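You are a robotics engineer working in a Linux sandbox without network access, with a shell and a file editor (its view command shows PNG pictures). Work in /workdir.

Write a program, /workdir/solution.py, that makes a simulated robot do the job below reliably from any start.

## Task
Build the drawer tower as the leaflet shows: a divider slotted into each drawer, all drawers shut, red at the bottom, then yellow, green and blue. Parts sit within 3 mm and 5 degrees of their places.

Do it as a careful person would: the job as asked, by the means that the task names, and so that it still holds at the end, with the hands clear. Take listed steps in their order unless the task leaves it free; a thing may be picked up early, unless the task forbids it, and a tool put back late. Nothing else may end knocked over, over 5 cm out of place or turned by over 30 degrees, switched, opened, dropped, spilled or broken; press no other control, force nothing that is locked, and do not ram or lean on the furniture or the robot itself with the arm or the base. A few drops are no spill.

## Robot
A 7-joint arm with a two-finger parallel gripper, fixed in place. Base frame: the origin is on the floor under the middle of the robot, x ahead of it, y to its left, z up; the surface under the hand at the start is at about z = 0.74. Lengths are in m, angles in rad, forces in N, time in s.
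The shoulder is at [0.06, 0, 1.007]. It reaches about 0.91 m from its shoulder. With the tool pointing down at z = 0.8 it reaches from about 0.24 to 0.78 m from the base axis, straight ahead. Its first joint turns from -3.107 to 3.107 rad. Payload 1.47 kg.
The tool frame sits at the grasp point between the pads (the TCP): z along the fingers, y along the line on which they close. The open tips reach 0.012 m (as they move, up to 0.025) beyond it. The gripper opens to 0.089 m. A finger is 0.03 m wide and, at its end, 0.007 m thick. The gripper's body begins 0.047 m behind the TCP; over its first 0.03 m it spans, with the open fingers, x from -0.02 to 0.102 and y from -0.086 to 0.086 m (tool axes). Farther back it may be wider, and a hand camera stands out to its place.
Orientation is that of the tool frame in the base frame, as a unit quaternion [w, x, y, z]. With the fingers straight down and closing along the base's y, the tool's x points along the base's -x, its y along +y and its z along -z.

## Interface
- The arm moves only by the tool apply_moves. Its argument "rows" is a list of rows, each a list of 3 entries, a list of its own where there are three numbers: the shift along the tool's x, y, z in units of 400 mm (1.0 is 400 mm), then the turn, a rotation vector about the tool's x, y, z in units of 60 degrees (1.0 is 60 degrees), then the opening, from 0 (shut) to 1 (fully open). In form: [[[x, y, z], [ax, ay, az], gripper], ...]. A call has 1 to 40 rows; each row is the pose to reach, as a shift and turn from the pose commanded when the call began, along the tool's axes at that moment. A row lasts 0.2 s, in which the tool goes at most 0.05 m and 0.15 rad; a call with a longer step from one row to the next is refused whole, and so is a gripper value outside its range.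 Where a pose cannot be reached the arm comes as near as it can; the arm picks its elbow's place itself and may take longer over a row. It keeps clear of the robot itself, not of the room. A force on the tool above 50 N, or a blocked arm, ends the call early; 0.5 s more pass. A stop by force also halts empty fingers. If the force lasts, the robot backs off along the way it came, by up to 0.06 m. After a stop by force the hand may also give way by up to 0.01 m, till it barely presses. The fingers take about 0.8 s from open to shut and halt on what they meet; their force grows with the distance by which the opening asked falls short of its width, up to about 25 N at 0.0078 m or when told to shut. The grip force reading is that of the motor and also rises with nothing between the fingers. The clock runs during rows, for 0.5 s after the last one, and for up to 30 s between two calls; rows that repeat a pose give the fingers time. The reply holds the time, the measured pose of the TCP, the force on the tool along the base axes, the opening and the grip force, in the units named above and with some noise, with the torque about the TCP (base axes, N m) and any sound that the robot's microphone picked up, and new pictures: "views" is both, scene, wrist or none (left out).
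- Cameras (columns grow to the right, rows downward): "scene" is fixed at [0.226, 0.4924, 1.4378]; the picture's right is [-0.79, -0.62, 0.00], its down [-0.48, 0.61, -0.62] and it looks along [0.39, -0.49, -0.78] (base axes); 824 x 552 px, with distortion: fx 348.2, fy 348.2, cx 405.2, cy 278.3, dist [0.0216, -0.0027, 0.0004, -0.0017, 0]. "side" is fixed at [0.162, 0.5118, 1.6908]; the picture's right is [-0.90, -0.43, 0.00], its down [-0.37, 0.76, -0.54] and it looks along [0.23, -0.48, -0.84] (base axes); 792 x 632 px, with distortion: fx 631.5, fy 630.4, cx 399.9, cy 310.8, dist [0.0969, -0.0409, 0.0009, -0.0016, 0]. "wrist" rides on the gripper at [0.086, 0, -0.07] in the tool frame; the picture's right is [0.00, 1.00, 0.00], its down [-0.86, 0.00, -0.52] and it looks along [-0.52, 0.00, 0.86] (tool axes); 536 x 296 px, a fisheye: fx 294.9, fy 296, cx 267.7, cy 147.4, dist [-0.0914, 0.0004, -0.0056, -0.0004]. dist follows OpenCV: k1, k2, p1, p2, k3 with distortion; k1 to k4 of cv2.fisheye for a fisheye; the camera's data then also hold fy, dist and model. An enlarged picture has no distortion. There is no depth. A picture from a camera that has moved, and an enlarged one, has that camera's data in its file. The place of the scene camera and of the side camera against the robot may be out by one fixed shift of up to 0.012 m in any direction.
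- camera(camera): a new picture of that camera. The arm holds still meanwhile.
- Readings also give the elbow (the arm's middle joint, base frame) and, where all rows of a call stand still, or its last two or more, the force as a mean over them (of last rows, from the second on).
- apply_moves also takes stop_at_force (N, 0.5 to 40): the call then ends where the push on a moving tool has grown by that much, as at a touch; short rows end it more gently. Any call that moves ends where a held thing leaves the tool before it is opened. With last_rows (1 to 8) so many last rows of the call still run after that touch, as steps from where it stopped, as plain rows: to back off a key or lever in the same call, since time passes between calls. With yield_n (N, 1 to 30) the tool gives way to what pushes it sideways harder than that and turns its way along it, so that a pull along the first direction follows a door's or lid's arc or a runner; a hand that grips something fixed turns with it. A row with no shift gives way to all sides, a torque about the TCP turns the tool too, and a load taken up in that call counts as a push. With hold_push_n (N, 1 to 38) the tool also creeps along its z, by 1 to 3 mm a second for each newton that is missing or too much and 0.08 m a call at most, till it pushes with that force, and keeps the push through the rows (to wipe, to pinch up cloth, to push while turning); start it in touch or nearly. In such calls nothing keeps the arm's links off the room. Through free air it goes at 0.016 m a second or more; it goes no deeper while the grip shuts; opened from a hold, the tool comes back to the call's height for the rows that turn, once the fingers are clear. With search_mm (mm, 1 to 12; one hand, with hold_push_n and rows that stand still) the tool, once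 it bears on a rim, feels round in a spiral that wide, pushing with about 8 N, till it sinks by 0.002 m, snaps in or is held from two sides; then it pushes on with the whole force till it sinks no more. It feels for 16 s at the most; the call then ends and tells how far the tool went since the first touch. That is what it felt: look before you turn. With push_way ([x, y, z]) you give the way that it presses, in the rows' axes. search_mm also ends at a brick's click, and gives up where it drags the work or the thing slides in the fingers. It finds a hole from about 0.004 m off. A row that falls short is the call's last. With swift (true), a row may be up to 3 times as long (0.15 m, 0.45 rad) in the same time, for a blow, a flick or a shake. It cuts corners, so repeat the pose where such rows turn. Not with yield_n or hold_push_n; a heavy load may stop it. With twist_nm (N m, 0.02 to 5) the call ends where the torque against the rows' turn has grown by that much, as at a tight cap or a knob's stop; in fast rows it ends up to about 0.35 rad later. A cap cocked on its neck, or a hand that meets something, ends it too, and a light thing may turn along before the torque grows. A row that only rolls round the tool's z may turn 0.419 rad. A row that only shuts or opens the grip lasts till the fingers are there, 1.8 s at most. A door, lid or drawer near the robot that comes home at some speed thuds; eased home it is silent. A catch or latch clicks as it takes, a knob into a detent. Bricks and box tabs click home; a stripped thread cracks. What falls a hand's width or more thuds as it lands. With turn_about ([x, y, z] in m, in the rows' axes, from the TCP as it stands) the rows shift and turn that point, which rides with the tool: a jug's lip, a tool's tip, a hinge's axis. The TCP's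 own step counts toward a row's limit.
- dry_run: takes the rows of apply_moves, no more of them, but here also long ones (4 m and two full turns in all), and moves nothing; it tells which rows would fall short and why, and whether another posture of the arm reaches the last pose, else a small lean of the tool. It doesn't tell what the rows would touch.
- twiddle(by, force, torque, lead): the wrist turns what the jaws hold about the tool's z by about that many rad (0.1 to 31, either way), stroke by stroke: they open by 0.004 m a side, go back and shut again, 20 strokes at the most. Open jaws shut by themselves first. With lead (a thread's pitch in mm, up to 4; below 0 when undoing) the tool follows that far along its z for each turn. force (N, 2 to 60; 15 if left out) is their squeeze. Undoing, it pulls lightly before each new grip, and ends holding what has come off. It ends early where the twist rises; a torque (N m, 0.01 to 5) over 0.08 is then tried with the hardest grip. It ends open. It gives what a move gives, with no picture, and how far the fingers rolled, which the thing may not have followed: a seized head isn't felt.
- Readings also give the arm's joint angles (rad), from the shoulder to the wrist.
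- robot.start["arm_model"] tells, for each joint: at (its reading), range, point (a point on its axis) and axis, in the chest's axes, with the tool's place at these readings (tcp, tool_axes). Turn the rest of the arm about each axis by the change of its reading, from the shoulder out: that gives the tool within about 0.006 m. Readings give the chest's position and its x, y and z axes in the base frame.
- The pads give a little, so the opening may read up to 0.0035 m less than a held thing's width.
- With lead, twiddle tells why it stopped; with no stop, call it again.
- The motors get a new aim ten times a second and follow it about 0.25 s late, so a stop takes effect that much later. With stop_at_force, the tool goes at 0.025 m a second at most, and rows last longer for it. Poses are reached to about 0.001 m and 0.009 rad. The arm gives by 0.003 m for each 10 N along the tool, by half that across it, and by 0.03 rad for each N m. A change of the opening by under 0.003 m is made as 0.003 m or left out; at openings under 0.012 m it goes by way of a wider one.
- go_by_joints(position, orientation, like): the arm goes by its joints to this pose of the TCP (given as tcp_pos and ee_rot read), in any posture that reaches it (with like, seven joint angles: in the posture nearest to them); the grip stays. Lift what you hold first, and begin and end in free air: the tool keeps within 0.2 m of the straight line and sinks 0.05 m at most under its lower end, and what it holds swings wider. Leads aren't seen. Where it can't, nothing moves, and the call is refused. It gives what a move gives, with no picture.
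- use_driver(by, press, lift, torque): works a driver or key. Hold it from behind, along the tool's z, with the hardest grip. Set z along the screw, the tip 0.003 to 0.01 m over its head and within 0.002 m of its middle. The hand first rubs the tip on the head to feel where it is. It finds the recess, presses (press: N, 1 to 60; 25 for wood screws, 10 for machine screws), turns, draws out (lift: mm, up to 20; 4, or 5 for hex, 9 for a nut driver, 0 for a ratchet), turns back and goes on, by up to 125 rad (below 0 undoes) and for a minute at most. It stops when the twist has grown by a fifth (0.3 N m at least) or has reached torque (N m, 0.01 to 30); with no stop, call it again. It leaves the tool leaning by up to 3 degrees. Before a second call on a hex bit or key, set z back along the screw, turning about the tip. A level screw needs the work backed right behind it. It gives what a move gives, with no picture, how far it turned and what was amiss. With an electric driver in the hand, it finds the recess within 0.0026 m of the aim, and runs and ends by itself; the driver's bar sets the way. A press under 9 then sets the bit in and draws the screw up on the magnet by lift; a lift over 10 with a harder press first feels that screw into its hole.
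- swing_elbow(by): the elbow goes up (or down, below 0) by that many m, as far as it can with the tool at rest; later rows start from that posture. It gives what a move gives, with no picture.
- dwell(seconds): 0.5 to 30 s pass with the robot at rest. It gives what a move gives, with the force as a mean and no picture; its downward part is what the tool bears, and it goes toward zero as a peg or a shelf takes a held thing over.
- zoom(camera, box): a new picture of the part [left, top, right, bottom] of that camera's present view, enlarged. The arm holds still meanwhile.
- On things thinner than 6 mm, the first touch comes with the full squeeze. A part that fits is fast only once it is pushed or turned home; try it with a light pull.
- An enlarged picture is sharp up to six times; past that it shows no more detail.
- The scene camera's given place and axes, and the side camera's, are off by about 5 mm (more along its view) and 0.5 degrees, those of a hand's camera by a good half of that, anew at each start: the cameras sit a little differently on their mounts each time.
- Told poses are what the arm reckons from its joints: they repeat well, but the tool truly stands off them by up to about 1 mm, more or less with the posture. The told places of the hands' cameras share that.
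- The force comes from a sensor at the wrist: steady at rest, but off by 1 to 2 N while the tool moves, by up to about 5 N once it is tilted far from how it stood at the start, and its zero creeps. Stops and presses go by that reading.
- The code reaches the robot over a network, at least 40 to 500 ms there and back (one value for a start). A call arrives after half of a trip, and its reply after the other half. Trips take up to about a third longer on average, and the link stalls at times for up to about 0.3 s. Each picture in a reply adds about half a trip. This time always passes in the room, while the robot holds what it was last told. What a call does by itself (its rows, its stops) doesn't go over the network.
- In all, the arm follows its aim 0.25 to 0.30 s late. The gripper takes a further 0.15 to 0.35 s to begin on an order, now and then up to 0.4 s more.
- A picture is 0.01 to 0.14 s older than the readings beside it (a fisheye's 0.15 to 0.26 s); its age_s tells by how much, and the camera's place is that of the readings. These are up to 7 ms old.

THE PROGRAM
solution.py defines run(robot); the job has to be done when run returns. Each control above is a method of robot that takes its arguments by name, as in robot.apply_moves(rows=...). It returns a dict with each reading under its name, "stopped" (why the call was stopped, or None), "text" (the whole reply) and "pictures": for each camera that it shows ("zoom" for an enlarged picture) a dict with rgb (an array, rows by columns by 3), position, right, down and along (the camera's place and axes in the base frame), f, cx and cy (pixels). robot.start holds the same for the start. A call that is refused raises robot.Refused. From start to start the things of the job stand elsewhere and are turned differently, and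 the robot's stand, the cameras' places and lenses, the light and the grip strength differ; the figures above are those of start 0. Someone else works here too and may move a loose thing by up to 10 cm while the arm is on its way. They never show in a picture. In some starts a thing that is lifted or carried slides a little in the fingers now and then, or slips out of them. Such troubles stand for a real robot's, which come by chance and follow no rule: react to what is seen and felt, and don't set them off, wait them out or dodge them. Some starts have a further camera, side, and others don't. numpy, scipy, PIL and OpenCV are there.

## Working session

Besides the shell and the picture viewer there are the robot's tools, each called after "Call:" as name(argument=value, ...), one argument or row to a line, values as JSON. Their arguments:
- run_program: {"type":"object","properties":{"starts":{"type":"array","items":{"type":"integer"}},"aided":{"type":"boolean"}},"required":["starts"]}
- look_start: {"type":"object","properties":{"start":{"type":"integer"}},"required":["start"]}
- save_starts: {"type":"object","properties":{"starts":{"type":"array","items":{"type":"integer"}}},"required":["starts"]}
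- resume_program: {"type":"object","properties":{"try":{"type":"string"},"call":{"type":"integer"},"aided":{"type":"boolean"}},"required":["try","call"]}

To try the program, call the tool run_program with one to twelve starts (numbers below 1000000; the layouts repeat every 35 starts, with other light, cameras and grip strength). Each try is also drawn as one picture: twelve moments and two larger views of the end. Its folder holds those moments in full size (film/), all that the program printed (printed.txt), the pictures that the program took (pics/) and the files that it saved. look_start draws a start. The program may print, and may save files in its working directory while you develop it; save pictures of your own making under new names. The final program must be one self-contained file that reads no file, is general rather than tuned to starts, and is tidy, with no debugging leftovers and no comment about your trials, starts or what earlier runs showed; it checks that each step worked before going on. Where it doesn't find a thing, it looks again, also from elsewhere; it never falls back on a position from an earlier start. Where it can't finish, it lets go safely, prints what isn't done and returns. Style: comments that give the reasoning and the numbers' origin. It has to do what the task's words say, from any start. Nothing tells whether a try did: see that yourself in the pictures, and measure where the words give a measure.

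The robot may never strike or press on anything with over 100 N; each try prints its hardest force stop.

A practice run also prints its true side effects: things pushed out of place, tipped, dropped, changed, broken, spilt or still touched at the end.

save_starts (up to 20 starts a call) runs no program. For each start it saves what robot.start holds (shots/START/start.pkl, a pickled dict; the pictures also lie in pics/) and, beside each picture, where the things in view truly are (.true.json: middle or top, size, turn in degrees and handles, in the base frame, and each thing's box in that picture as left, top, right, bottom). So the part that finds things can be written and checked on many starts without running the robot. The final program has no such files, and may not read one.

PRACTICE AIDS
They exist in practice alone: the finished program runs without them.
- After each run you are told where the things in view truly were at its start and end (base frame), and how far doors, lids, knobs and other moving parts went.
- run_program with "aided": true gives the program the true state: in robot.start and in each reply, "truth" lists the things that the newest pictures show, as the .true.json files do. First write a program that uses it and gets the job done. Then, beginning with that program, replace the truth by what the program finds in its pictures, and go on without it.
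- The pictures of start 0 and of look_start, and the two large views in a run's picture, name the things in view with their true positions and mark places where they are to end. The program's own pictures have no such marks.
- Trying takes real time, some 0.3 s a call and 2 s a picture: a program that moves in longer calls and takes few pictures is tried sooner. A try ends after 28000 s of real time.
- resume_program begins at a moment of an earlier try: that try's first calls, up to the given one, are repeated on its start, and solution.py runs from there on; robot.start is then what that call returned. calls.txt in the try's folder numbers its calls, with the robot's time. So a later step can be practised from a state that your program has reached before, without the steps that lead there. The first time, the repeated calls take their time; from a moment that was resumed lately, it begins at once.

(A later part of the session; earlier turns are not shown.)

```bash
cd /workdir; cat dev/src/25_fallen.py dev/src/30_arm.py
```

```text
# ---------------------------------------------------------------- finding a fallen part

# A find on the part is worth 0.5 or more where it is in full view, and one off it under 0.4.
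FAINT, LIKELY, CERTAIN = 0.15, 0.3, 0.45


class Strokes:
    """The straight edges in a view that no known thing accounts for."""

    BINS = 12

    def __init__(self, view, things):
        self.view = view
        known = np.zeros(view.open.shape, np.uint8)
        for thing in things:
            if isinstance(thing.shape, Shape):
                points = apply(thing.T, thing.shape.points)
                seen = view.shows(points, things)
                half = 1.6 * MM * thing.shape.ways[seen] @ thing.T[:3, :3].T
                ends = np.stack([view.project(points[seen] + sign * half) for sign in (-1, 1)], 1)
                width = 2 * MM * view.f / norm(thing.middle - view.eye)
                cv2.polylines(known, np.rint(ends).astype(np.int32), False, 1, int(width) + 1)
        finder = cv2.createLineSegmentDetector()
        found = [finder.detect(np.clip(view.image[..., channel], 0, 255).astype(np.uint8))[0] for channel in range(3)]
        ends = np.vstack([np.zeros((0, 1, 4))] + [f for f in found if f is not None]).reshape(-1, 2, 2)
        ends = ends[norm(ends[:, 1] - ends[:, 0], axis=1) > 0.03 * view.f]
        line = np.linspace(ends[:, 0], ends[:, 1], 12, axis=1)
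        across = unit(ends[:, 1] - ends[:, 0])[:, None, ::-1] * [1.5, -1.5]
        u, v = np.clip(np.rint(line), 0, np.array(known.shape[::-1]) - 1).astype(int).T
        # The grain of the wood and the rims of soft shadows are fainter than a part's edges.
        contrast = np.median(norm(view.sample(line + across) - view.sample(line - across), axis=2), axis=1)
        ends = ends[(contrast > 7) & ((view.open & (known == 0))[v, u].mean(0) > 0.4)]
        rays = np.dstack([(ends - view.centre) / view.f, np.ones((len(ends), 2))]) @ view.T[:3, :3].T
        for easel in [thing for thing in things if thing.shape is EASEL]:
            back = inv(easel.T)
            off = EASEL.entry(apply(back, view.eye), rays.mean(1) @ back[:3, :3].T) == np.inf
            ends, rays = ends[off], rays[off]
        self.rays = rays
        # For each direction, a map of how far each pixel is from a stroke that runs about that way.
        self.maps, bins = [], self.bin_of(ends[:, 1] - ends[:, 0])
        for k in range(self.BINS):
            blank = np.ones_like(known)
            cv2.polylines(blank, np.rint(ends[(bins - k + 1) % self.BINS <= 2]).astype(np.int32), False, 0)
            self.maps.append(cv2.distanceTransform(blank, cv2.DIST_L2, 3))
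        self.maps = np.array(self.maps)

    def bin_of(self, ways):
        return np.floor(np.arctan2(ways[:, 1], ways[:, 0]) / np.pi * self.BINS).astype(int) % self.BINS

    def nearness(self, points, ways, reach):
        """For each bit of edge, from 1 on a stroke that runs its way to 0 at that reach from one."""
        uv = self.view.project(points)
        u, v = np.clip(np.rint(uv), 0, np.array(self.maps.shape[:0:-1]) - 1).astype(int).T
        pixels = self.maps[self.bin_of(self.view.project(points + MM * ways) - uv), v, u]
        return np.maximum(0, 1 - pixels / self.view.f * norm(points - self.view.eye, axis=1) / reach)


def edges_in_space(strokes, spot):
    """The ends of the edges near a spot on which two views agree, and which another bears out."""
    found = []
    for a, b in itertools.combinations(strokes, 2):
        i, j = np.indices((len(a.rays), len(b.rays))).reshape(2, -1)
        planes = [unit(np.cross(rays[:, 0], rays[:, 1])) for rays in (a.rays[i], b.rays[j])]
        way = np.cross(*planes)
        good = norm(way, axis=1) > 0.15
        way = unit(way[good])
        # Each stroke's ends lie where their rays pierce the other stroke's plane.
        ends = []
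        for own, rays, other, plane in ((a, a.rays[i], b, planes[1]), (b, b.rays[j], a, planes[0])):
            length = (plane[good] @ (other.view.eye - own.view.eye))[:, None] / np.einsum('nkj,nj->nk', rays[good], plane[good])
            ends.append(own.view.eye + length[..., None] * rays[good])
        spans = np.sort(np.einsum('vnkj,nj->vnk', np.array(ends) - ends[0][:, :1], way), axis=2)
        span = np.c_[spans[..., 0].max(0), spans[..., 1].min(0)]
        ends = ends[0][:, :1] + span[..., None] * way[:, None]
        found.append(ends[(span[:, 1] - span[:, 0] > 0.012) & (ends[..., 2].min(1) > TABLE - 3 * MM)
                          & (norm(ends - spot, axis=2).max(1) < 0.2)])
    ends = np.vstack([np.zeros((0, 2, 3))] + found)
    points = np.linspace(ends[:, 0], ends[:, 1], 6, axis=1).reshape(-1, 3)
    ways = np.repeat(unit(ends[:, 1] - ends[:, 0]), 6, 0)
    votes = sum(s.nearness(points, ways, 1.5 * MM).reshape(-1, 6).mean(1) for s in strokes)
    worth = (votes - 0.45 * len(strokes)) * norm(ends[:, 1] - ends[:, 0], axis=1)
    kept = []
    for k in np.argsort(-worth)[:np.count_nonzero(worth > 0)]:
        if len(kept) < 80 and all(min(np.abs(ends[k] - e).max(), np.abs(ends[k] - e[::-1]).max()) > 4 * MM for e in kept):
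            kept.append(ends[k])
    return kept


def corner_pose(origin, first, second):
    second = unit(second - (second @ first) * first)
    return pose(origin, np.c_[first, second, np.cross(first, second)])


def corners_among(edges):
    """A pose for each two edges that meet square, with its x and y along them."""
    for a, b in itertools.combinations(edges, 2):
        a, b = (a, b) if norm(a[1] - a[0]) > norm(b[1] - b[0]) else (b, a)
        first, second = unit(a[1] - a[0]), unit(b[1] - b[0])
        origin = a[0] + ((b.mean(0) - a[0]) @ first) * first
        if (abs(first @ second) < 0.15 and norm(np.cross(origin - b[0], second)) < 5 * MM
                and max(norm(e - origin, axis=1).min() for e in (a, b)) < 0.03):
            yield corner_pose(origin, *(way * np.sign((e.mean(0) - origin) @ way) for e, way in ((a, first), (b, second))))


def likely_poses(shape, strokes, spot, count):
    """Takes each corner among the new edges for each corner of a part, and keeps what fits best."""
    inward = -np.sign(shape.body - shape.body.mean(0))
    own = inv([corner_pose(corner, *(np.eye(3) * signs)[list(pair)]) for corner, signs in zip(shape.body, inward)
               for pair in itertools.permutations(range(3), 2)])
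    trials = np.reshape([corner @ own for corner in corners_among(edges_in_space(strokes, spot))], (-1, 4, 4))
    trials = trials[(trials[:, 2, :3] @ shape.body.T + trials[:, 2, 3:]).min(1) > TABLE - 6 * MM]
    some = np.random.default_rng(0).choice(np.flatnonzero(shape.convex), 100)
    points = np.einsum('nij,kj->nki', trials[:, :3, :3], shape.points[some]) + trials[:, None, :3, 3]
    ways = np.einsum('nij,kj->nki', trials[:, :3, :3], shape.ways[some])
    worth = sum(s.nearness(points.reshape(-1, 3), ways.reshape(-1, 3), 4 * MM) for s in strokes)
    poses = []
    for T in trials[np.argsort(-worth.reshape(-1, len(some)).sum(1))]:
        if not any(alike(shape, T, U, 5 * MM, 0.1) for U in poses):
            poses.append(T)
            if len(poses) == count:
                break
    return poses


def face_hues(shape, T, views, things):
    """The hues on the upward faces of a part at T; upright faces mirror their surroundings."""
    axis = np.abs(T[2, :3]).argmax()
    shares = np.insert(list(itertools.product((0.2, 0.35, 0.5, 0.65, 0.8), repeat=2)), axis, T[2, axis] > 0, axis=1)
    points = (shape.lo[:, None] + shares * (shape.hi - shape.lo)[:, None]).reshape(-1, 3)
    return hue(colours_at(apply(T, points), views, [Thing('', shape, T), *things]))


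def novelty(shape, T, strokes, things):
    """The share of a part's visible edges at T that lie on strokes."""
    points, ways = apply(T, shape.points[shape.convex]), shape.ways[shape.convex] @ T[:3, :3].T
    near = [s.nearness(points, ways, 2 * MM)[s.view.shows(points, [Thing('', shape, T), *things])] for s in strokes]
    return np.hstack([0, *near]).mean()


def find_fallen(views, shape, own_hue, spot, guesses, things):
    """The best pose for a part that has fallen near a spot, however it lies, as (worth, pose)."""
    strokes = [Strokes(view, things) for view in views]

    def worth(fit):
        # A shadow has the part's outline, but not its colour; and two things cannot be in one place.
        strange = np.median(norm(face_hues(shape, fit.T, views, things) - own_hue, axis=1))
        points = apply(fit.T, shape.surface)
        sunk = max(TABLE - points[:, 2].min(), -room_for(points, np.zeros(len(points)), things) / 2, 2 * MM)
        taken = any(thing.shape is shape and norm(thing.middle - points.mean(0)) < 0.015 for thing in things)
        fit.parts = (fit.match, novelty(shape, fit.T, strokes, things), fit.seen / len(views), strange, sunk * 1e3)  # DEBUG
        return ((fit.match + novelty(shape, fit.T, strokes, things)) / 2 * (fit.seen / len(views)) ** 0.25
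                - 0.6 * strange - 30 * (sunk - 2 * MM) - taken)

    def best_of(starts, shift, turn):
        return max((Fit(shape, T, views, any_way(shift, turn), things) for T in starts), key=worth)

    fit = best_of(likely_poses(shape, strokes, spot, 16) + guesses, 4 * MM, 0.08)
    # Its body has the same outline after half a turn about any of its axes.
    middle = pose(shape.body.mean(0))
    fit = best_of([fit.T @ middle @ pose(turn=np.pi * axis) @ inv(middle) for axis in np.eye(4)[:, :3]], 3 * MM, 0.04)
    print('found', 'w %.2f' % worth(fit), 'm %.2f n %.2f s %.2f c %.2f k %.1f' % fit.parts, 'tilt %.2f' % tilt_of(min(same_poses(shape, fit.T), key=tilt_of)), np.round(apply(fit.T, shape.middle) * 1e3))  # DEBUG
    return worth(fit), min(same_poses(shape, fit.T), key=tilt_of)

# ---------------------------------------------------------------- reach, clearance and paths

# The arm's build, read from its arm_model. The wrist joint lies behind and beside the tool's axis.
SHOULDER = np.array([0.06, 0.0, 1.007])
UPPER_ARM, FOREARM, FOREARM_BEND = 0.2977, 0.3512, 0.2225
HAND_LENGTH, WRIST_OFFSET, ARM_RADIUS = 0.247, 0.076, 0.055
SAG = 0.012              # room under a carried part, should it slide down in the fingers


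class Posture:
    """How the arm stands, elbow up, with the tool at T. strain is inf where it cannot."""

    def __init__(self, T):
        axis = T[:3, 2]
        knee = T[:3, 3] - HAND_LENGTH * axis
        forearm = (knee - SHOULDER) * [1, 1, 0]
        for _ in range(5):
            side = forearm - (forearm @ axis) * axis
            side /= norm(side)
            wrist = knee - WRIST_OFFSET * side
            span = wrist - SHOULDER
            stretch, out = norm(span), span * [1, 1, 0] / norm(span[:2])
            slope = np.arcsin(span[2] / stretch) - np.arccos(np.clip(
                (stretch ** 2 + FOREARM ** 2 - UPPER_ARM ** 2) / (2 * stretch * FOREARM), -1, 1))
            forearm = out * np.cos(slope - FOREARM_BEND) + UP * np.sin(slope - FOREARM_BEND)
        elbow = wrist - FOREARM * (out * np.cos(slope) + UP * np.sin(slope))
        self.stretch = stretch
        self.bend = np.arccos(np.clip(forearm @ axis, -1, 1))             # joint 6
        self.roll = np.arctan2(-side @ T[:3, 1], side @ T[:3, 0])         # joint 7
        self.links = np.vstack([np.linspace(T[:3, 3] - 0.18 * axis, knee, 3), np.linspace(wrist, elbow, 8)])
        # Straight is a stretch of 0.649, and joint 7 ends at 3.054. A straight wrist moves wildly,
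        # and one that bends upward may flip into a posture that is not modelled here.
        fine = (0.24 < stretch < 0.644 and 0.2 < self.bend < 2.2 and abs(self.roll) < 2.98
                and axis @ np.cross(forearm, np.cross(UP, out)) < 0.05)
        self.strain = (max(0, stretch - 0.6) * 12 + max(0, 0.5 - self.bend) + max(0, abs(self.roll) - 2.6)
                       if fine else np.inf)


def room_for(points, margins, things):
    """The least distance of any point from any thing, less that point's margin; 0.03 at the most."""
    least = 0.03
    for thing in things:
        local = apply(inv(thing.T), points)
        near = (np.abs(local - thing.shape.middle) - thing.shape.size / 2).max(1) - margins < least
        if near.any():
            least = min(least, (thing.shape.distance(local[near]) - margins[near]).min())
    return least


def clearance(T, opening, things, load=None):
    """Room to spare round the hand, the forearm and a load (a Thing in the tool frame), at T."""
    points, margins = hand_points(int(round(opening / MM)))
    links = Posture(T).links
    points, margins = np.vstack([apply(T, points), links]), np.r_[margins, np.full(len(links), ARM_RADIUS)]
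    least = min(room_for(points, margins, things), (points[:, 2] - margins).min() - TABLE)
    if load is not None:
        points = apply(T @ load.T, load.shape.surface)
        points = np.vstack([points, points - SAG * UP])
        least = min(least, room_for(points, np.zeros(len(points)), things), points[:, 2].min() - TABLE)
    return least


def polar(T):
    """A tool pose as azimuth, radius, height, and its spin, roll and lean against the outward way.

    Moving straight in these keeps a load level and joint 7 away from its end.
    """
    x, y, z = T[:3, 3] - SHOULDER * [1, 1, 0]
    azimuth = np.arctan2(y, x)
    yaw, roll, lean = Rotation.from_matrix(T[:3, :3] * [1, -1, -1]).as_euler('ZXY')
    return np.array([azimuth, np.hypot(x, y), z, wrap(yaw - azimuth), roll, -lean])


def from_polar(azimuth, radius, z, spin=0.0, roll=0.0, lean=0.0):
    turn = Rotation.from_euler('ZXY', [azimuth + spin, roll, -lean]).as_matrix() * [1, -1, -1]
    return pose((SHOULDER[0] + radius * np.cos(azimuth), radius * np.sin(azimuth), z), turn)


def polar_line(a, b, step):
    """Poses from a (left out) to b, at most step apart, and three times step in rad."""
    d = np.abs(b - a)
    count = max(norm([d[0] * max(a[1], b[1]), d[1], d[2]]), norm([abs(b[0] + b[3] - a[0] - a[3]), *d[4:]]) / 3)
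    return [from_polar(*c) for c in np.linspace(a, b, int(count / step) + 2)[1:]]


def straight(A, B, step):
    """Poses on the straight line from A (left out) to B."""
    D = inv(A) @ B
    shift, turn = D[:3, 3], turn_of(D)
    count = int(max(norm(shift), norm(turn) / 3) / step) + 1
    return [A @ pose(shift * k / count, turn * k / count) for k in range(1, count + 1)]


def routes(a, b):
    """Ways from a to b, as corners in polar terms: low ones first, so that nothing can fall far."""
    def at(c, z, radius=np.inf):
        return np.r_[c[0], min(c[1], radius), z, c[3:]]

    low, high = (a, b) if a[2] <= b[2] else (b, a)
    ways = []
    for radius in (np.inf, 0.6, 0.52, 0.44):
        shrink = max(0, max(a[1], b[1]) - radius)
        for share in (1, 0.8, 0.6, 0.4, 0.2, 0):
            for lift in (0, 0.04):
                foot = at(np.r_[low[:2] + share * (high[:2] - low[:2]), high[2:]], low[2] + lift, radius)
                if low[2] + lift <= high[2]:
                    ways.append((shrink + lift + 0.1 * (1 - share),
                                 [at(low, low[2] + lift, radius), foot, at(foot, high[2])]))
        for lift in (0, 0.015, 0.03, 0.06, 0.1, 0.15, 0.22):
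            top = high[2] + lift
            ways.append((0.1 + shrink + lift, [at(low, top, radius), at(high, top, radius)]))
            ways.append((0.12 + shrink + lift, [at(low, top), at(low, top, radius), at(high, top, radius)]))
    # A hand that leans far may have to stand upright while it spins.
    ways += [(cost + 0.3, [c * [1, 1, 1, 1, 0, 0] for c in between]) for cost, between in ways]
    for _, between in sorted(ways, key=lambda way: way[0]):
        way = [low, *between, high]
        yield way if low is a else way[::-1]


def find_route(A, B, opening, things, load=None):
    """Poses that take the tool from A to B within reach and clear of things, or None."""
    # Rounded corners and errors of sight ask for 15 mm, unless an end has less room than that.
    need = min(0.015, *(clearance(T, opening, things, load) - 2 * MM for T in (A, B)))

    # A wrist that spins while it is nearly straight may flip over.
    least_bend = min(0.5, Posture(A).bend, Posture(B).bend) - 0.08

    def reachable(T):
        posture = Posture(T)
        return (posture.strain < np.inf and posture.bend > least_bend
                or any(distance < 0.02 and angle < 0.06 for distance, angle in (gap(T, A), gap(T, B))))

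    @lru_cache(None)
    def passable(a, b):
        poses = polar_line(np.array(a), np.array(b), 0.015)[:-1] + [from_polar(*b)]
        return all(map(reachable, poses)) and all(clearance(T, opening, things, load) >= need for T in poses)

    for way in routes(polar(A), polar(B)):
        legs = [(a, b) for a, b in zip(way, way[1:]) if norm(a - b) > 1e-6]
        if all(passable(tuple(a), tuple(b)) for a, b in legs):
            # The arm follows 0.3 s late, so each corner is held for a row lest it be cut.
            lines = [polar_line(a, b, 0.04 if load is None else 0.03) for a, b in legs]
            return [T for line in lines for T in line + line[-1:]] + [B]
    return None


def stations_round(point, distance, things):
    """Up to four tool poses from which the camera sees a point from different sides."""
    # The camera, at 86 and -70 mm on the tool, has a free view up to 0.8 rad from the fingers' way.
    stations, aside = [], (distance + 0.07) * np.tan(0.42) - 0.086
    for spin in (-2.2, -0.75, 0.75, 2.2):
        # Far out, the hand has to lean to get there.
        poses = (pose(point, (0, 0, polar(pose(point))[0])) @ pose(turn=(0, -lean, 0))
                 @ downward((0, 0, distance), spin) @ pose((aside, 0, 0)) for lean in np.arange(0, 0.9, 0.2))
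        stations += itertools.islice((T for T in poses if Posture(T).strain < 0.4
                                      and clearance(T, FULL_OPENING, things) > 0.02), 1)
    return stations


# ---------------------------------------------------------------- the robot

class Arm:
    """The robot's controls, in terms of poses in the base frame."""

    def __init__(self, robot):
        self.robot, self.reading = robot, robot.start
        self.aim = self.tool                 # the pose last commanded, from which rows count
        self.opening = self.width
        self.lens = robot.start['pictures']['wrist']
        self.mount = inv(self.tool) @ camera_pose(self.lens)
        self.mount_error = np.eye(4)

    @property
    def tool(self):
        w, x, y, z = self.reading['ee_rot']
        return pose(self.reading['tcp_pos'], Rotation.from_quat([x, y, z, w]).as_matrix())

    @property
    def width(self):
        return self.reading['grip_width']

    @property
    def flipped(self):
        """Whether the wrist or the shoulder has gone over into another posture than the planner assumes."""
        joints = self.reading['joint angles']
        return joints[5] < 0 or abs(joints[2]) > np.pi / 2

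    def call(self, control, **arguments):
        try:
            return getattr(self.robot, control)(**arguments)
        except self.robot.Refused as refusal:
            raise Trouble(f'{control} was refused: {refusal}') from None

    def follow(self, poses, **options):
        """Goes through the poses, a row each. Tells whether it got to the end unstopped."""
        while poses:
            rows = []
            for T in poses[:40]:
                D = inv(self.aim) @ T
                if rows and norm(turn_of(D)) > 2.5:
                    break
                rows.append([(D[:3, 3] / 0.4).tolist(), (turn_of(D) / np.radians(60)).tolist(),
                             min(1.0, self.opening / FULL_OPENING)])
            self.reading = self.call('apply_moves', rows=rows, **options)
            self.aim, poses = poses[len(rows) - 1], poses[len(rows):]
            if self.reading['stopped']:
                # The measured pose is now the commanded one; its angle reads worse than it was aimed.
                close = gap(self.aim, self.tool)[1] < 0.012
                self.aim = pose(self.tool[:3, 3], self.aim[:3, :3]) if close else self.tool
                return False
        return True

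    @property
    def arrived(self):
        distance, angle = gap(self.aim, self.tool)
        return distance < 2.5 * MM and angle < 0.025

    def go(self, poses):
        """A move through free air that ends at rest, ready for a picture."""
        T = poses[-1]
        for _ in range(2):
            if not self.follow(poses + [T]):
                raise Trouble('a move ended early: ' + self.reading['stopped'].split(';')[0])
            # The elbow drifts aside on long moves, which uses up the range of the wrist's joints.
            if abs(self.reading['joint angles'][2]) > 0.55 or not self.arrived:
                self.reading = self.call('swing_elbow', by=0.3)
                if not self.arrived:
                    self.follow([T] * 3)
            if self.arrived:
                # After a stop the aim is known only by a noisy reading; later landings put that right.
                self.aim = pose((self.tool[:3, 3] - T[:3, 3]) / 3) @ T
                return
            # Either T is out of reach or the aim was misjudged; back in reach, the tool shows the aim.
            self.follow(straight(T, self.tool, 0.04) + [self.tool])
            self.aim = self.tool
            poses = straight(self.aim, T, 0.02)
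        raise Trouble('the arm falls short of its aim')

    def line(self, T, step=0.02):
        self.go(straight(self.aim, T, step))

    def rise(self, height):
        """Goes straight up by that much, or as far as the arm reaches."""
        heights = [h for h in np.linspace(height, 0, 7) if Posture(raised(self.aim, h)).strain < np.inf]
        self.line(raised(self.aim, max(heights, default=0)), 0.01)

    def feel(self, T, force):
        """Goes slowly towards T, till a touch of that force. Tells whether it got there."""
        return self.follow(straight(self.aim, T, 0.004), stop_at_force=force)

    def wipe(self, shift, force):
        """Slides the tool by that shift while it presses along its z with that force."""
        self.follow([self.aim] * 3 + straight(self.aim, pose(shift) @ self.aim, 0.002), hold_push_n=force)
        self.aim = pose(self.tool[:3, 3], self.aim[:3, :3])

    def settle(self, T):
        """Goes to T with care for the angle, which a drawer 130 mm long needs to 3 mrad.

        The arm ignores turns under 9 mrad and lands within about 3, so a poor landing is made
        again from 20 mrad away.
        """
        self.line(T)
        for _ in range(4):
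            error = turn_of(self.tool @ inv(T))
            if abs(error[2]) < 0.003 and norm(error) < 0.007:
                return
            self.go([T @ pose(turn=(0, 0, 0.02))] * 2 + [T])

    def grip(self, opening):
        self.opening = opening
        self.follow([self.aim] * 2)

    def unwind(self, T):
        """Goes to T by the joints, into the plain elbow-up posture that the planner assumes."""
        x, y, z, w = Rotation.from_matrix(T[:3, :3]).as_quat()
        posture = Posture(T)
        self.reading = self.call('go_by_joints', position=T[:3, 3].tolist(), orientation=[w, x, y, z],
                                 like=[float(polar(T)[0]), 0, 0, 1.6, 0, float(posture.bend), float(posture.roll)])
        self.aim = self.tool if self.reading['stopped'] else T

    def look(self, points=None):
        """An enlarged picture of those of the points that are in view, or else of the view's middle."""
        size = np.array(self.lens['rgb'].shape[1::-1], float)
        low, high = size / 2 - 170, size / 2 + 170
        if points is not None:
            camera = self.mount @ self.mount_error
            points = apply(inv(self.tool), points)
            free = hand(int(round(self.width / MM))).entry(camera[:3, 3], points - camera[:3, 3]) > 1
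            local = apply(inv(camera), points[free])
            local = local[(np.abs(local[:, :2]) < local[:, 2:] * [1.3, 0.75]).all(1)]
            if len(local) > 8:
                # The enlargement is the square round the box's corners, once they are undistorted.
                slopes = local[:, :2] / local[:, 2:]
                box = np.array(list(itertools.product(*zip(slopes.min(0) - 0.08, slopes.max(0) + 0.08))))
                aside = norm(box, axis=1)[:, None] + 1e-9
                angle = np.arctan(aside)
                uv = self.lens['f'] * angle * (1 + self.lens['dist'][0] * angle ** 2) / aside * box
                sides = uv[[[0, 0], [2, 1]], [0, 1]], uv[[[1, 2], [3, 3]], [0, 1]]
                low, high = size / 2 + np.where(np.abs(sides[0]) < np.abs(sides[1]), *sides)
        low = np.clip(low, 0, size - 20)
        box = np.r_[low, np.clip(high, low + 20, size)]
        picture = self.call('zoom', camera='wrist', box=box.tolist())['pictures']['zoom']
        return View(picture, self.tool, self.width, self.mount_error)
```

```bash
cd /workdir; cat dev/src/40_plan.py dev/src/45_rescue.py
```

```text
# ---------------------------------------------------------------- grips and plans

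STAND_OFF = 0.03         # a carried part stays this far over what is under it, till it is measured
CARRY = 0.047 + STAND_OFF                # the pegs of a loose frame are the highest things on the table
HOVER = 0.07             # height of the fingertips over a part's underside for the look before a pick
NARROW = 0.013           # an opening at which the fingers hide little
FINGER = 15              # half the width of a finger, in mm


class Grip:
    """A way to hold a part: T is the tool's pose in the part's frame, and width what the pads span."""

    def __init__(self, T, width, opening, cost=0.0, final=False):
        self.T, self.width, self.opening, self.cost, self.final = T, width, opening, cost, final

    @property
    def hover(self):
        return raised(self.T, HOVER - apply(self.T, hand_points(int(round(self.opening / MM)))[0])[:, 2].min())


def pinch(spot, yaw, lean, wall, cost, final=True):
    """A grip on a wall. spot is where the tips are over its middle (mm), with the camera towards yaw.

    wall holds its top, how deep the tips go, how low a corner of theirs may come, its thickness,
    and the opening that leaves room for errors of sight (all mm).
    """
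    top, depth, floor, thickness, opening = wall
    z = max(top - depth, floor + FINGER * abs(np.sin(lean)))
    ahead = (top - z) * np.tan(lean) / 2            # centres the patch that the pads press on
    tips = np.array([spot[0] + ahead * np.cos(yaw), spot[1] + ahead * np.sin(yaw), z]) * MM
    return Grip(downward(tips, yaw, lean) @ pose((0, 0, -tip_reach(thickness * MM))), thickness * MM, opening * MM,
                cost + lean ** 2 * (1.5 if lean < 0 else 1), final)


def knob_grip(lean, facing):
    """The knob is 17 mm long, so the fingers stay just 2 mm off the drawer's front (y = -61.7)."""
    inward = lean * facing
    z = max(7.5, 3 + FINGER * abs(np.sin(lean)))
    edge = max(FINGER * np.cos(lean), FINGER / np.cos(lean) - (35 - z) * np.tan(inward))
    y = -63.7 - edge - (24.5 - z) * np.tan(inward) / 2
    # With the camera over the drawer, both its ends and all four posts of the frame are in view.
    return pinch((0, y), facing * np.pi / 2, lean, (24.5, 17, 3, 23.8, 38), 0 if facing > 0 else 0.6)


def pinches(xs, ys, yaw, wall, cost, final=True, most_lean=0.9):
    """Grips at each of these spots on walls that run towards yaw, either way round and at any lean."""
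    leans = [lean for lean in 0.15 * np.arange(-6, 7) if abs(lean) < most_lean + 0.01]
    return [pinch((x, y), yaw + turn, lean, wall, cost, final)
            for x, y, turn, lean in itertools.product(xs, ys, (0, np.pi), leans)]


@lru_cache(None)
def grips(shape):
    """All the grips of a part. Those that are not final serve only to move it about on the table.

    The ones off the middle are for parts at the edge of the arm's reach.
    """
    along = np.pi / 2
    if shape is FRAME:
        wall, sides = (40, 22, 7, 2.8, 18), (-45.6, 45.6)
        return (pinches(sides, [0], along, wall, 0) + pinches([0], [57.6], 0, wall, 0.1)
                + pinches(sides, (-24, 24), along, wall, 0.3, False))
    if shape is DRAWER:
        wall = (33, 20, 6, 2.9, 18)
        return ([knob_grip(0.15 * k * facing, facing) for facing in (1, -1) for k in range(-2, 5)]
                + pinches((-33.85, 33.85), (-31, 28), along, wall, 0, False) + pinches([0], [53.1], 0, wall, 0.2, False))
    if shape is COVER:
        fin, rim = (28, 15, 12.5, 3.9, 18), (19, 7, 12, 2.7, 16)
        return (pinches([0], [0], along, fin, 0) + pinches([0], (-33, 33), along, fin, 0.3, False)
                + pinches((-23, 23), (-57.65, 57.65), 0, rim, 0.5, False))
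    return pinches([0], [0], 0, (28, 14, 11, 2.4, 13), 0, most_lean=0.6)


def stops(part_T, grip, rise):
    """The tool's poses with the part at part_T: down, half way up, and up."""
    return [part_T @ raised(grip.T, share * rise) for share in (0, 0.5, 1)]


def strain_of(poses):
    return max(Posture(T).strain for T in (poses[0], poses[-1]))


def roomy(poses, opening, things):
    return all(clearance(T, opening, things) > -0.1 * MM for T in poses)


def cheapest(options, check):
    """The first of the (cost, option) pairs, by cost, that passes a costly check."""
    for cost, option in sorted((pair for pair in options if pair[0] < np.inf), key=lambda pair: pair[0]):
        if check(*option):
            return cost, option
    return np.inf, None


class Goal:
    """Where a part belongs: on which base, and at which poses it is lowered into that."""

    def __init__(self, name, base):
        self.name, self.base, self.out = name, base, 0
        # The offset of its place from the base's origin; how far above that the base begins
        # (pegs, posts or walls); and by how much it may miss in x and y and still go in.
        if name == 'divider':
            self.shape, offset, mouth, play = DIVIDER, (0, 0.6, 3), 30, (0.8, 1.2)
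        elif name.endswith('drawer'):
            # Lowered 10 mm out, a drawer has to pass between the two front posts only.
            self.shape, offset, mouth, play, self.out = DRAWER, (0, 0, 3), 37, (0.7, 0), 10 * MM
        else:
            self.shape = FRAME if name == 'frame' else COVER
            offset, mouth, play = (0, 0, 12 if base.shape is PLATE else 40), 7, (1.3, 1.3)
        self.offset, self.mouth, self.play = pose(np.array(offset) * MM), mouth * MM, np.array(play) * MM
        self.rise = self.mouth + STAND_OFF

    @property
    def home(self):
        return self.base.T @ self.offset

    @property
    def seats(self):
        T = self.home @ pose((0, -self.out, 0))
        return [T, T @ flat(0, 0, 0, np.pi)] if self.shape.two_way else [T]

    def met_by(self, T):
        """Whether a part at T is in its place; sight may be a millimetre out on the 3 mm asked for."""
        return alike(self.shape, self.home, T, 2.4 * MM, 0.05)

    def options(self):
        """The cost of each way to hold the part at the tower, with its grip and seat."""
        return [(grip.cost + strain_of(stops(seat, grip, self.rise)), (grip, seat))
                for grip in grips(self.shape) if grip.final for seat in self.seats]

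    def best(self, things):
        return cheapest(self.options(), lambda grip, seat: roomy(stops(seat, grip, self.rise), grip.opening, things))


def plan_direct(T, goal, things):
    """The best way to take a part from T to its goal in one go: cost, (grip, seat)."""
    options = [(cost + strain_of(stops(T, grip, CARRY)) + 0.02 * abs(polar(T @ grip.T)[3] - polar(seat @ grip.T)[3]),
                (grip, seat)) for cost, (grip, seat) in goal.options()]
    return cheapest(options, lambda grip, seat: roomy(
        stops(T, grip, CARRY) + stops(seat, grip, goal.rise), grip.opening, things))


def usable_grips(part, things):
    """The grips by which a part can be lifted from where it is, as (cost, grip), the best first."""
    options = sorted(((grip.cost + strain_of(stops(part.T, grip, CARRY)), grip) for grip in grips(part.shape)),
                     key=lambda pair: pair[0])
    return ((cost, grip) for cost, grip in options
            if cost < np.inf and roomy(stops(part.T, grip, CARRY), grip.opening, things))


def ground_under(things):
    """A polygon that is surely table: it spans the inner halves of the parts that stand there."""
    points = np.vstack([apply(thing.T, (thing.shape.hull + thing.shape.middle) / 2) for thing in things])
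    return cv2.convexHull(np.float32(points[:, :2]))[:, 0]


def parking_places(shape, ground, things, room=0.015):
    """Poses for a part, upright on the ground (a polygon known to be table), that look free of things."""
    low, high = ground.min(0), ground.max(0)
    for x, y in itertools.product(np.arange(low[0], high[0], 0.025), np.arange(low[1], high[1], 0.025)):
        middle = np.array([[x, y, TABLE + 5 * MM]])
        if (cv2.pointPolygonTest(ground, (float(x), float(y)), False) >= 0
                and 0.3 < norm(middle[0, :2] - SHOULDER[:2]) < 0.72
                and room_for(middle, np.full(1, shape.size[:2].min() / 2 + room), things) > 0):
            for yaw in np.arange(0, 2 * np.pi, np.pi / 6):
                yield flat(x, y, TABLE, yaw) @ pose(-shape.middle * [1, 1, 0])


def can_park(shape, grip, place, things, room):
    poses, points = stops(place, grip, CARRY), apply(place, shape.surface)
    return (room_for(points, np.zeros(len(points)), things) > room
            and strain_of(poses) < np.inf and roomy(poses, grip.opening, things))


def plan_parking(part, holds, things, keep_out, ground, goal=None):
    """A free place for a part, and one of the holds (cost, grip) that gets it there: cost, (grip, place).

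    With a goal, the part has to be easy to take on from there.
    """
    if goal is not None:
        least, way = goal.best(things)
        if way is None:
            return np.inf, None
    options = []
    for place in parking_places(part.shape, ground, things + keep_out):
        distance, angle = gap(part.T, place)
        cost = distance + 0.05 * angle + (0 if goal is None else Posture(place @ way[0].T).strain)
        options += [(cost + own + Posture(place @ grip.T).strain, (grip, place))
                    for own, grip in holds if cost < np.inf]

    def works(grip, place):
        points = apply(place, part.shape.surface)
        return (room_for(points, np.zeros(len(points)), keep_out) > 0.015
                and can_park(part.shape, grip, place, things, 0.015)
                and (goal is None or plan_direct(place, goal, things)[0] < least + 0.4))

    return cheapest(options, works)


# ---------------------------------------------------------------- plans for fallen parts

# A divider on its face, in a frame that lies on the table under its middle, x towards its lower edge.
LYING = pose((14 * MM, 0, 1.2 * MM), np.array([[0, 0, -1], [-1, 0, 0], [0, 1, 0]]))

# To stand it up, the fingers take its ends with their lowest corners, 7 mm from its upper edge, and
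# swing over by a quarter turn. They lean by 1 rad at first, so that the camera stays off the table
# at the end; their other corners are then 5 mm over it.
END_GRIP = Grip(inv(LYING) @ downward((-7 * MM, 0, 3 * MM), 0, 1.0) @ pose((FINGER * MM, 0, -tip_reach(63.2 * MM))),
                63.2 * MM, 70 * MM)


def end_grip_cost(lying, things):
    """The strain of taking a divider that lies at that pose by its ends; inf if there is no way."""
    poses = [raised(lying @ LYING @ END_GRIP.T, height) for height in (MM, 0.03, CARRY)]
    strain = strain_of(poses)
    return strain if strain < np.inf and roomy(poses, END_GRIP.opening, things) else np.inf


def lying_poses(T):
    """The two poses on the table, one for each long edge, that a divider at T is nearest to."""
    yaw, middle = yaw_of(T) + np.pi / 2, apply(T, DIVIDER.middle)
    return [flat(*middle[:2], TABLE, yaw + turn) for turn in (0, np.pi)]


def things_near(point, things):
    return [thing for thing in things if norm(thing.middle - point) < thing.shape.radius + 0.3]


def snatches(T, things, play, squeeze=0.0):
    """Ways to seize a divider that lies anyhow at T, as (cost, grip), with the fingers about upright.

    The pads close along one of its axes that is nearly level, and go as deep as there is room.
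    They lean a little, since square tips may ride up over so thin an edge, while their corners bite.
    play is their gap on either side of it, and squeeze what may be taken off their usual margin.
    """
    middle = apply(T, DIVIDER.middle)
    things = things_near(middle, things)
    for axis in [axis for axis in range(3) if abs(T[2, axis]) < 0.42]:
        sides = apply(T, DIVIDER.points[np.abs(DIVIDER.points - DIVIDER.middle)[:, axis] > 0.499 * DIVIDER.size[axis]])
        for turn, aside, lean, roll in itertools.product((-1, 1), range(-24, 25, 8), (0.15, -0.15, 0.35), (0, 0.15, -0.15)):
            yaw = np.arctan2(T[1, axis], T[0, axis]) + turn * np.pi / 2
            tips = downward(middle, yaw, lean) @ pose((aside * MM, 0, 0), (roll, 0, 0))
            local = apply(inv(tips), sides)
            local = local[np.abs(local[:, 0]) < FINGER * MM]
            if len(local) < 20 or Posture(tips).strain == np.inf:
                continue
            width = np.ptp(local[:, 1])
            opening, centre = max(width + 2 * play, NARROW), local[:, 1].min() + width / 2
            for depth in np.arange(8, -12, -1.0) * MM + local[:, 2].mean():
                # The tips may come right down to what it lies on; the last 3 mm are felt.
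                covered = local[local[:, 2] < depth + 2.5 * MM]
                share = min(np.count_nonzero(covered[:, 1] > centre), np.count_nonzero(covered[:, 1] < centre))
                if share < 8:
                    break
                tool = tips @ pose((0, centre, depth - tip_reach(opening)))
                if (all(clearance(raised(tool, height), opening, things) > -squeeze for height in (0, 0.02, CARRY))
                        and clearance(raised(tool, 2 * MM), width, things) > -1.5 * MM):
                    off_centre = abs(covered[:, 0].mean() + aside * MM)
                    cost = (Posture(tool).strain + abs(lean) / 2 + 2 * abs(roll) + 20 * off_centre + abs(T[2, axis])
                            + 6 / share + 3 * width)
                    yield cost, Grip(inv(T) @ raised(tool, squeeze), width, opening)
                    break


def room_to_seize(middle, yaw, things):
    """The room round upright fingers that span a divider on its face, by its width or by its length."""
    rooms = []
    for turn, span in ((0, 32), (np.pi / 2, 67)):
        points, margins = hand_points(span)
        tool = downward(middle + (tip_reach(span * MM) + 6 * MM) * UP, yaw + turn)
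        rooms.append(room_for(apply(tool, points), margins, things))
    return min(max(rooms), 3 * MM)


def slides(T, things):
    """The level shifts that would give the fingers more room at a divider, the best first."""
    # Its middle plane, less a millimetre at each end, so that it may graze the walls of a drawer.
    sheet = apply(T, Solid([[-30.6, 30.6, 0, 0, 0.5, 27.5]]).skin(2.5 * MM))
    middle, yaw = apply(T, DIVIDER.middle), yaw_of(T)
    things = things_near(middle, things)
    middle[2] = apply(T, DIVIDER.hull)[:, 2].min() + 1.2 * MM

    def free(shift):
        return room_for(sheet + shift, np.zeros(len(sheet)), things)

    options, least = [], min(0, free(np.zeros(3))) - 1e-6
    enough = room_to_seize(middle, yaw, things) + 1.5 * MM if tilt_of(T) > 1.4 and abs(T[2, 0]) < 0.1 else -np.inf
    for angle in yaw + np.arange(0, 2 * np.pi, np.pi / 8):
        way = np.array([np.cos(angle), np.sin(angle), 0])
        for length in itertools.takewhile(lambda d: free((d + MM) * way) > least, np.arange(2, 50, 1.5) * MM):
            room = room_to_seize(middle + length * way, yaw, things)
            if room > enough:
                options.append((0.05 * length - room, length * way))
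    return [shift for _, shift in sorted(options, key=lambda pair: pair[0])]


def plan_drag(T, things):
    """Where shut fingertips can press on a divider, and by how much they are to slide it; or None."""
    points, middle = apply(T, DIVIDER.skin(2 * MM)), apply(T, DIVIDER.middle)
    options = []
    for turn, along, across in itertools.product(range(4), (0, 12, -12, 24, -24, 36, -36), (0, 7, -7, 14, -14)):
        tips = downward(middle, yaw_of(T)) @ pose((along * MM, across * MM, 0), (0, 0, turn * np.pi / 2))
        under = (np.abs(apply(inv(tips), points)[:, :2]) < [13 * MM, 5.5 * MM]).all(1)
        if under.sum() > 8:
            tool = raised(tips, points[under, 2].max() - middle[2] + tip_reach(0))
            options.append((Posture(tool).strain + np.hypot(along, across) / 30, tool))
    tools = [tool for cost, tool in sorted(options, key=lambda pair: pair[0])
             if cost < np.inf and roomy([tool, raised(tool, 0.02), raised(tool, CARRY)], 0, things)]
    for shift, tool in itertools.product(slides(T, things)[:12], tools):
        end = pose(shift) @ tool
        if strain_of([end]) < np.inf and roomy(straight(tool, end, 0.008), 0, things):
            return tool, shift
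    return None


def plan_laying(T, grip, things, ground):
    """Where to let go of a divider, seized at T, so that it can be stood up: the tool's pose."""
    own, options = lying_poses(T)[0], []
    for place in parking_places(DIVIDER, ground, things, 0.035):
        tool = place @ inv(own) @ T @ grip.T
        options.append((gap(own, place)[0] + Posture(tool).strain + 2 * Posture(place @ LYING @ END_GRIP.T).strain,
                        (place, tool)))
    # It will not land just there, so the neighbouring poses should do as well.
    for spread in (1, 0.5, 0):
        near = [flat(*spread * np.array([12 * x, 8 * y, 0, 120 * x * y]) * MM) for x in (1, -1) for y in (1, -1)]
        way = cheapest(options, lambda place, tool: all(end_grip_cost(place @ T, things) < 0.6 for T in near)
                       and roomy([raised(tool, 4 * MM)], grip.opening, things))[1]
        if way:
            return way[1]
    return None


def plan_topple(part, things):
    """Where shut fingers begin and end a push that tips a part from its side onto its floor; or None."""
    way = -unit(part.T[:3, 2] * [1, 1, 0])
    level = pose(part.middle, np.c_[way, np.cross(UP, way), UP])
    points = apply(inv(level) @ part.T, part.shape.surface)
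    # It is pushed at three quarters of its height, and falls by itself before that is 25 mm beyond its floor.
    height = points[np.abs(points[:, 1]) < FINGER * MM, 2].max() / 2
    options = []
    for yaw, lean in itertools.product(np.arange(0, 2 * np.pi, np.pi / 4), (0, 0.3, 0.6, 0.9)):
        ends = [downward(apply(level, np.array([x, 0, height])), yaw_of(level) + yaw, lean) @ pose((0, 0, -tip_reach(0)))
                for x in (points[:, 0].min() - 0.03, points[:, 0].max() + 0.025)]
        options.append((strain_of(ends) + lean, ends))
    return cheapest(options, lambda start, end: roomy([start, raised(start, 0.04)], 0, things + [part])
                    and roomy(straight(start, end, 0.01), 0, things))[1]


WITHDRAWN = pose((0, 0, -0.055))            # so far back along the fingers, they are clear of such a part


def front_grips(shape):
    """Grips on a part that lies upside down: a drawer's knob or body, or a post under a frame's floor."""
    own = []
    if shape is DRAWER:
        own = ([knob_grip(0.15 * k * facing, facing) for facing in (1, -1) for k in range(1, 7)]
               + [pinch((0, -25), facing * np.pi / 2, lean * facing, (33, 22, 3, 70.6, 82), 0)
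                  for facing in (1, -1) for lean in (0.3, 0.6)])
    elif shape is FRAME:
        own = [pinch((x, -53), np.pi / 2, lean, (16, 0, 3, 10.9, 24), 0) for x in (-41.55, 41.55) for lean in (0.9, 1.05)]
    return [Grip(pose((0, 0, shape.size[2]), (0, np.pi, 0)) @ grip.T, grip.width, grip.opening) for grip in own]


def plan_upending(part, things, ground):
    """A grip on a part that lies upside down, and its pose on end, with room to fall on its floor; or None."""
    shape, options = part.shape, []
    back = shape.hi[:, 1].max()
    on_end, places = pose((0, back, back), (-np.pi / 2, 0, 0)), list(parking_places(shape, ground, things))
    for grip in front_grips(shape):
        at = part.T @ grip.T
        poses = [at @ WITHDRAWN, at, raised(at, CARRY)]
        # The more the hand leans at first, the less it has to afterwards.
        strain = strain_of(poses) - 2 * at[2, 2]
        if strain < np.inf and roomy(poses, grip.opening, things):
            options += [(strain + Posture(place @ on_end @ grip.T).strain + gap(place, part.T)[0], (grip, place @ on_end))
                        for place in places]

    def works(grip, stand):
        points = np.vstack([apply(T, shape.surface) for T in (stand, stand @ inv(on_end))])
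        at = stand @ grip.T
        poses = [at, raised(at, STAND_OFF), at @ WITHDRAWN, raised(at @ WITHDRAWN, 0.045)]
        return (room_for(points, np.zeros(len(points)), things) > 0.02
                and strain_of(poses) < np.inf and roomy(poses, grip.opening, things)
                and find_route(raised(part.T @ grip.T, CARRY), poses[1], 0, things, Thing('', shape, inv(grip.T)))
                and plan_topple(Thing('', shape, stand), things))

    return cheapest(options, works)[1]
```

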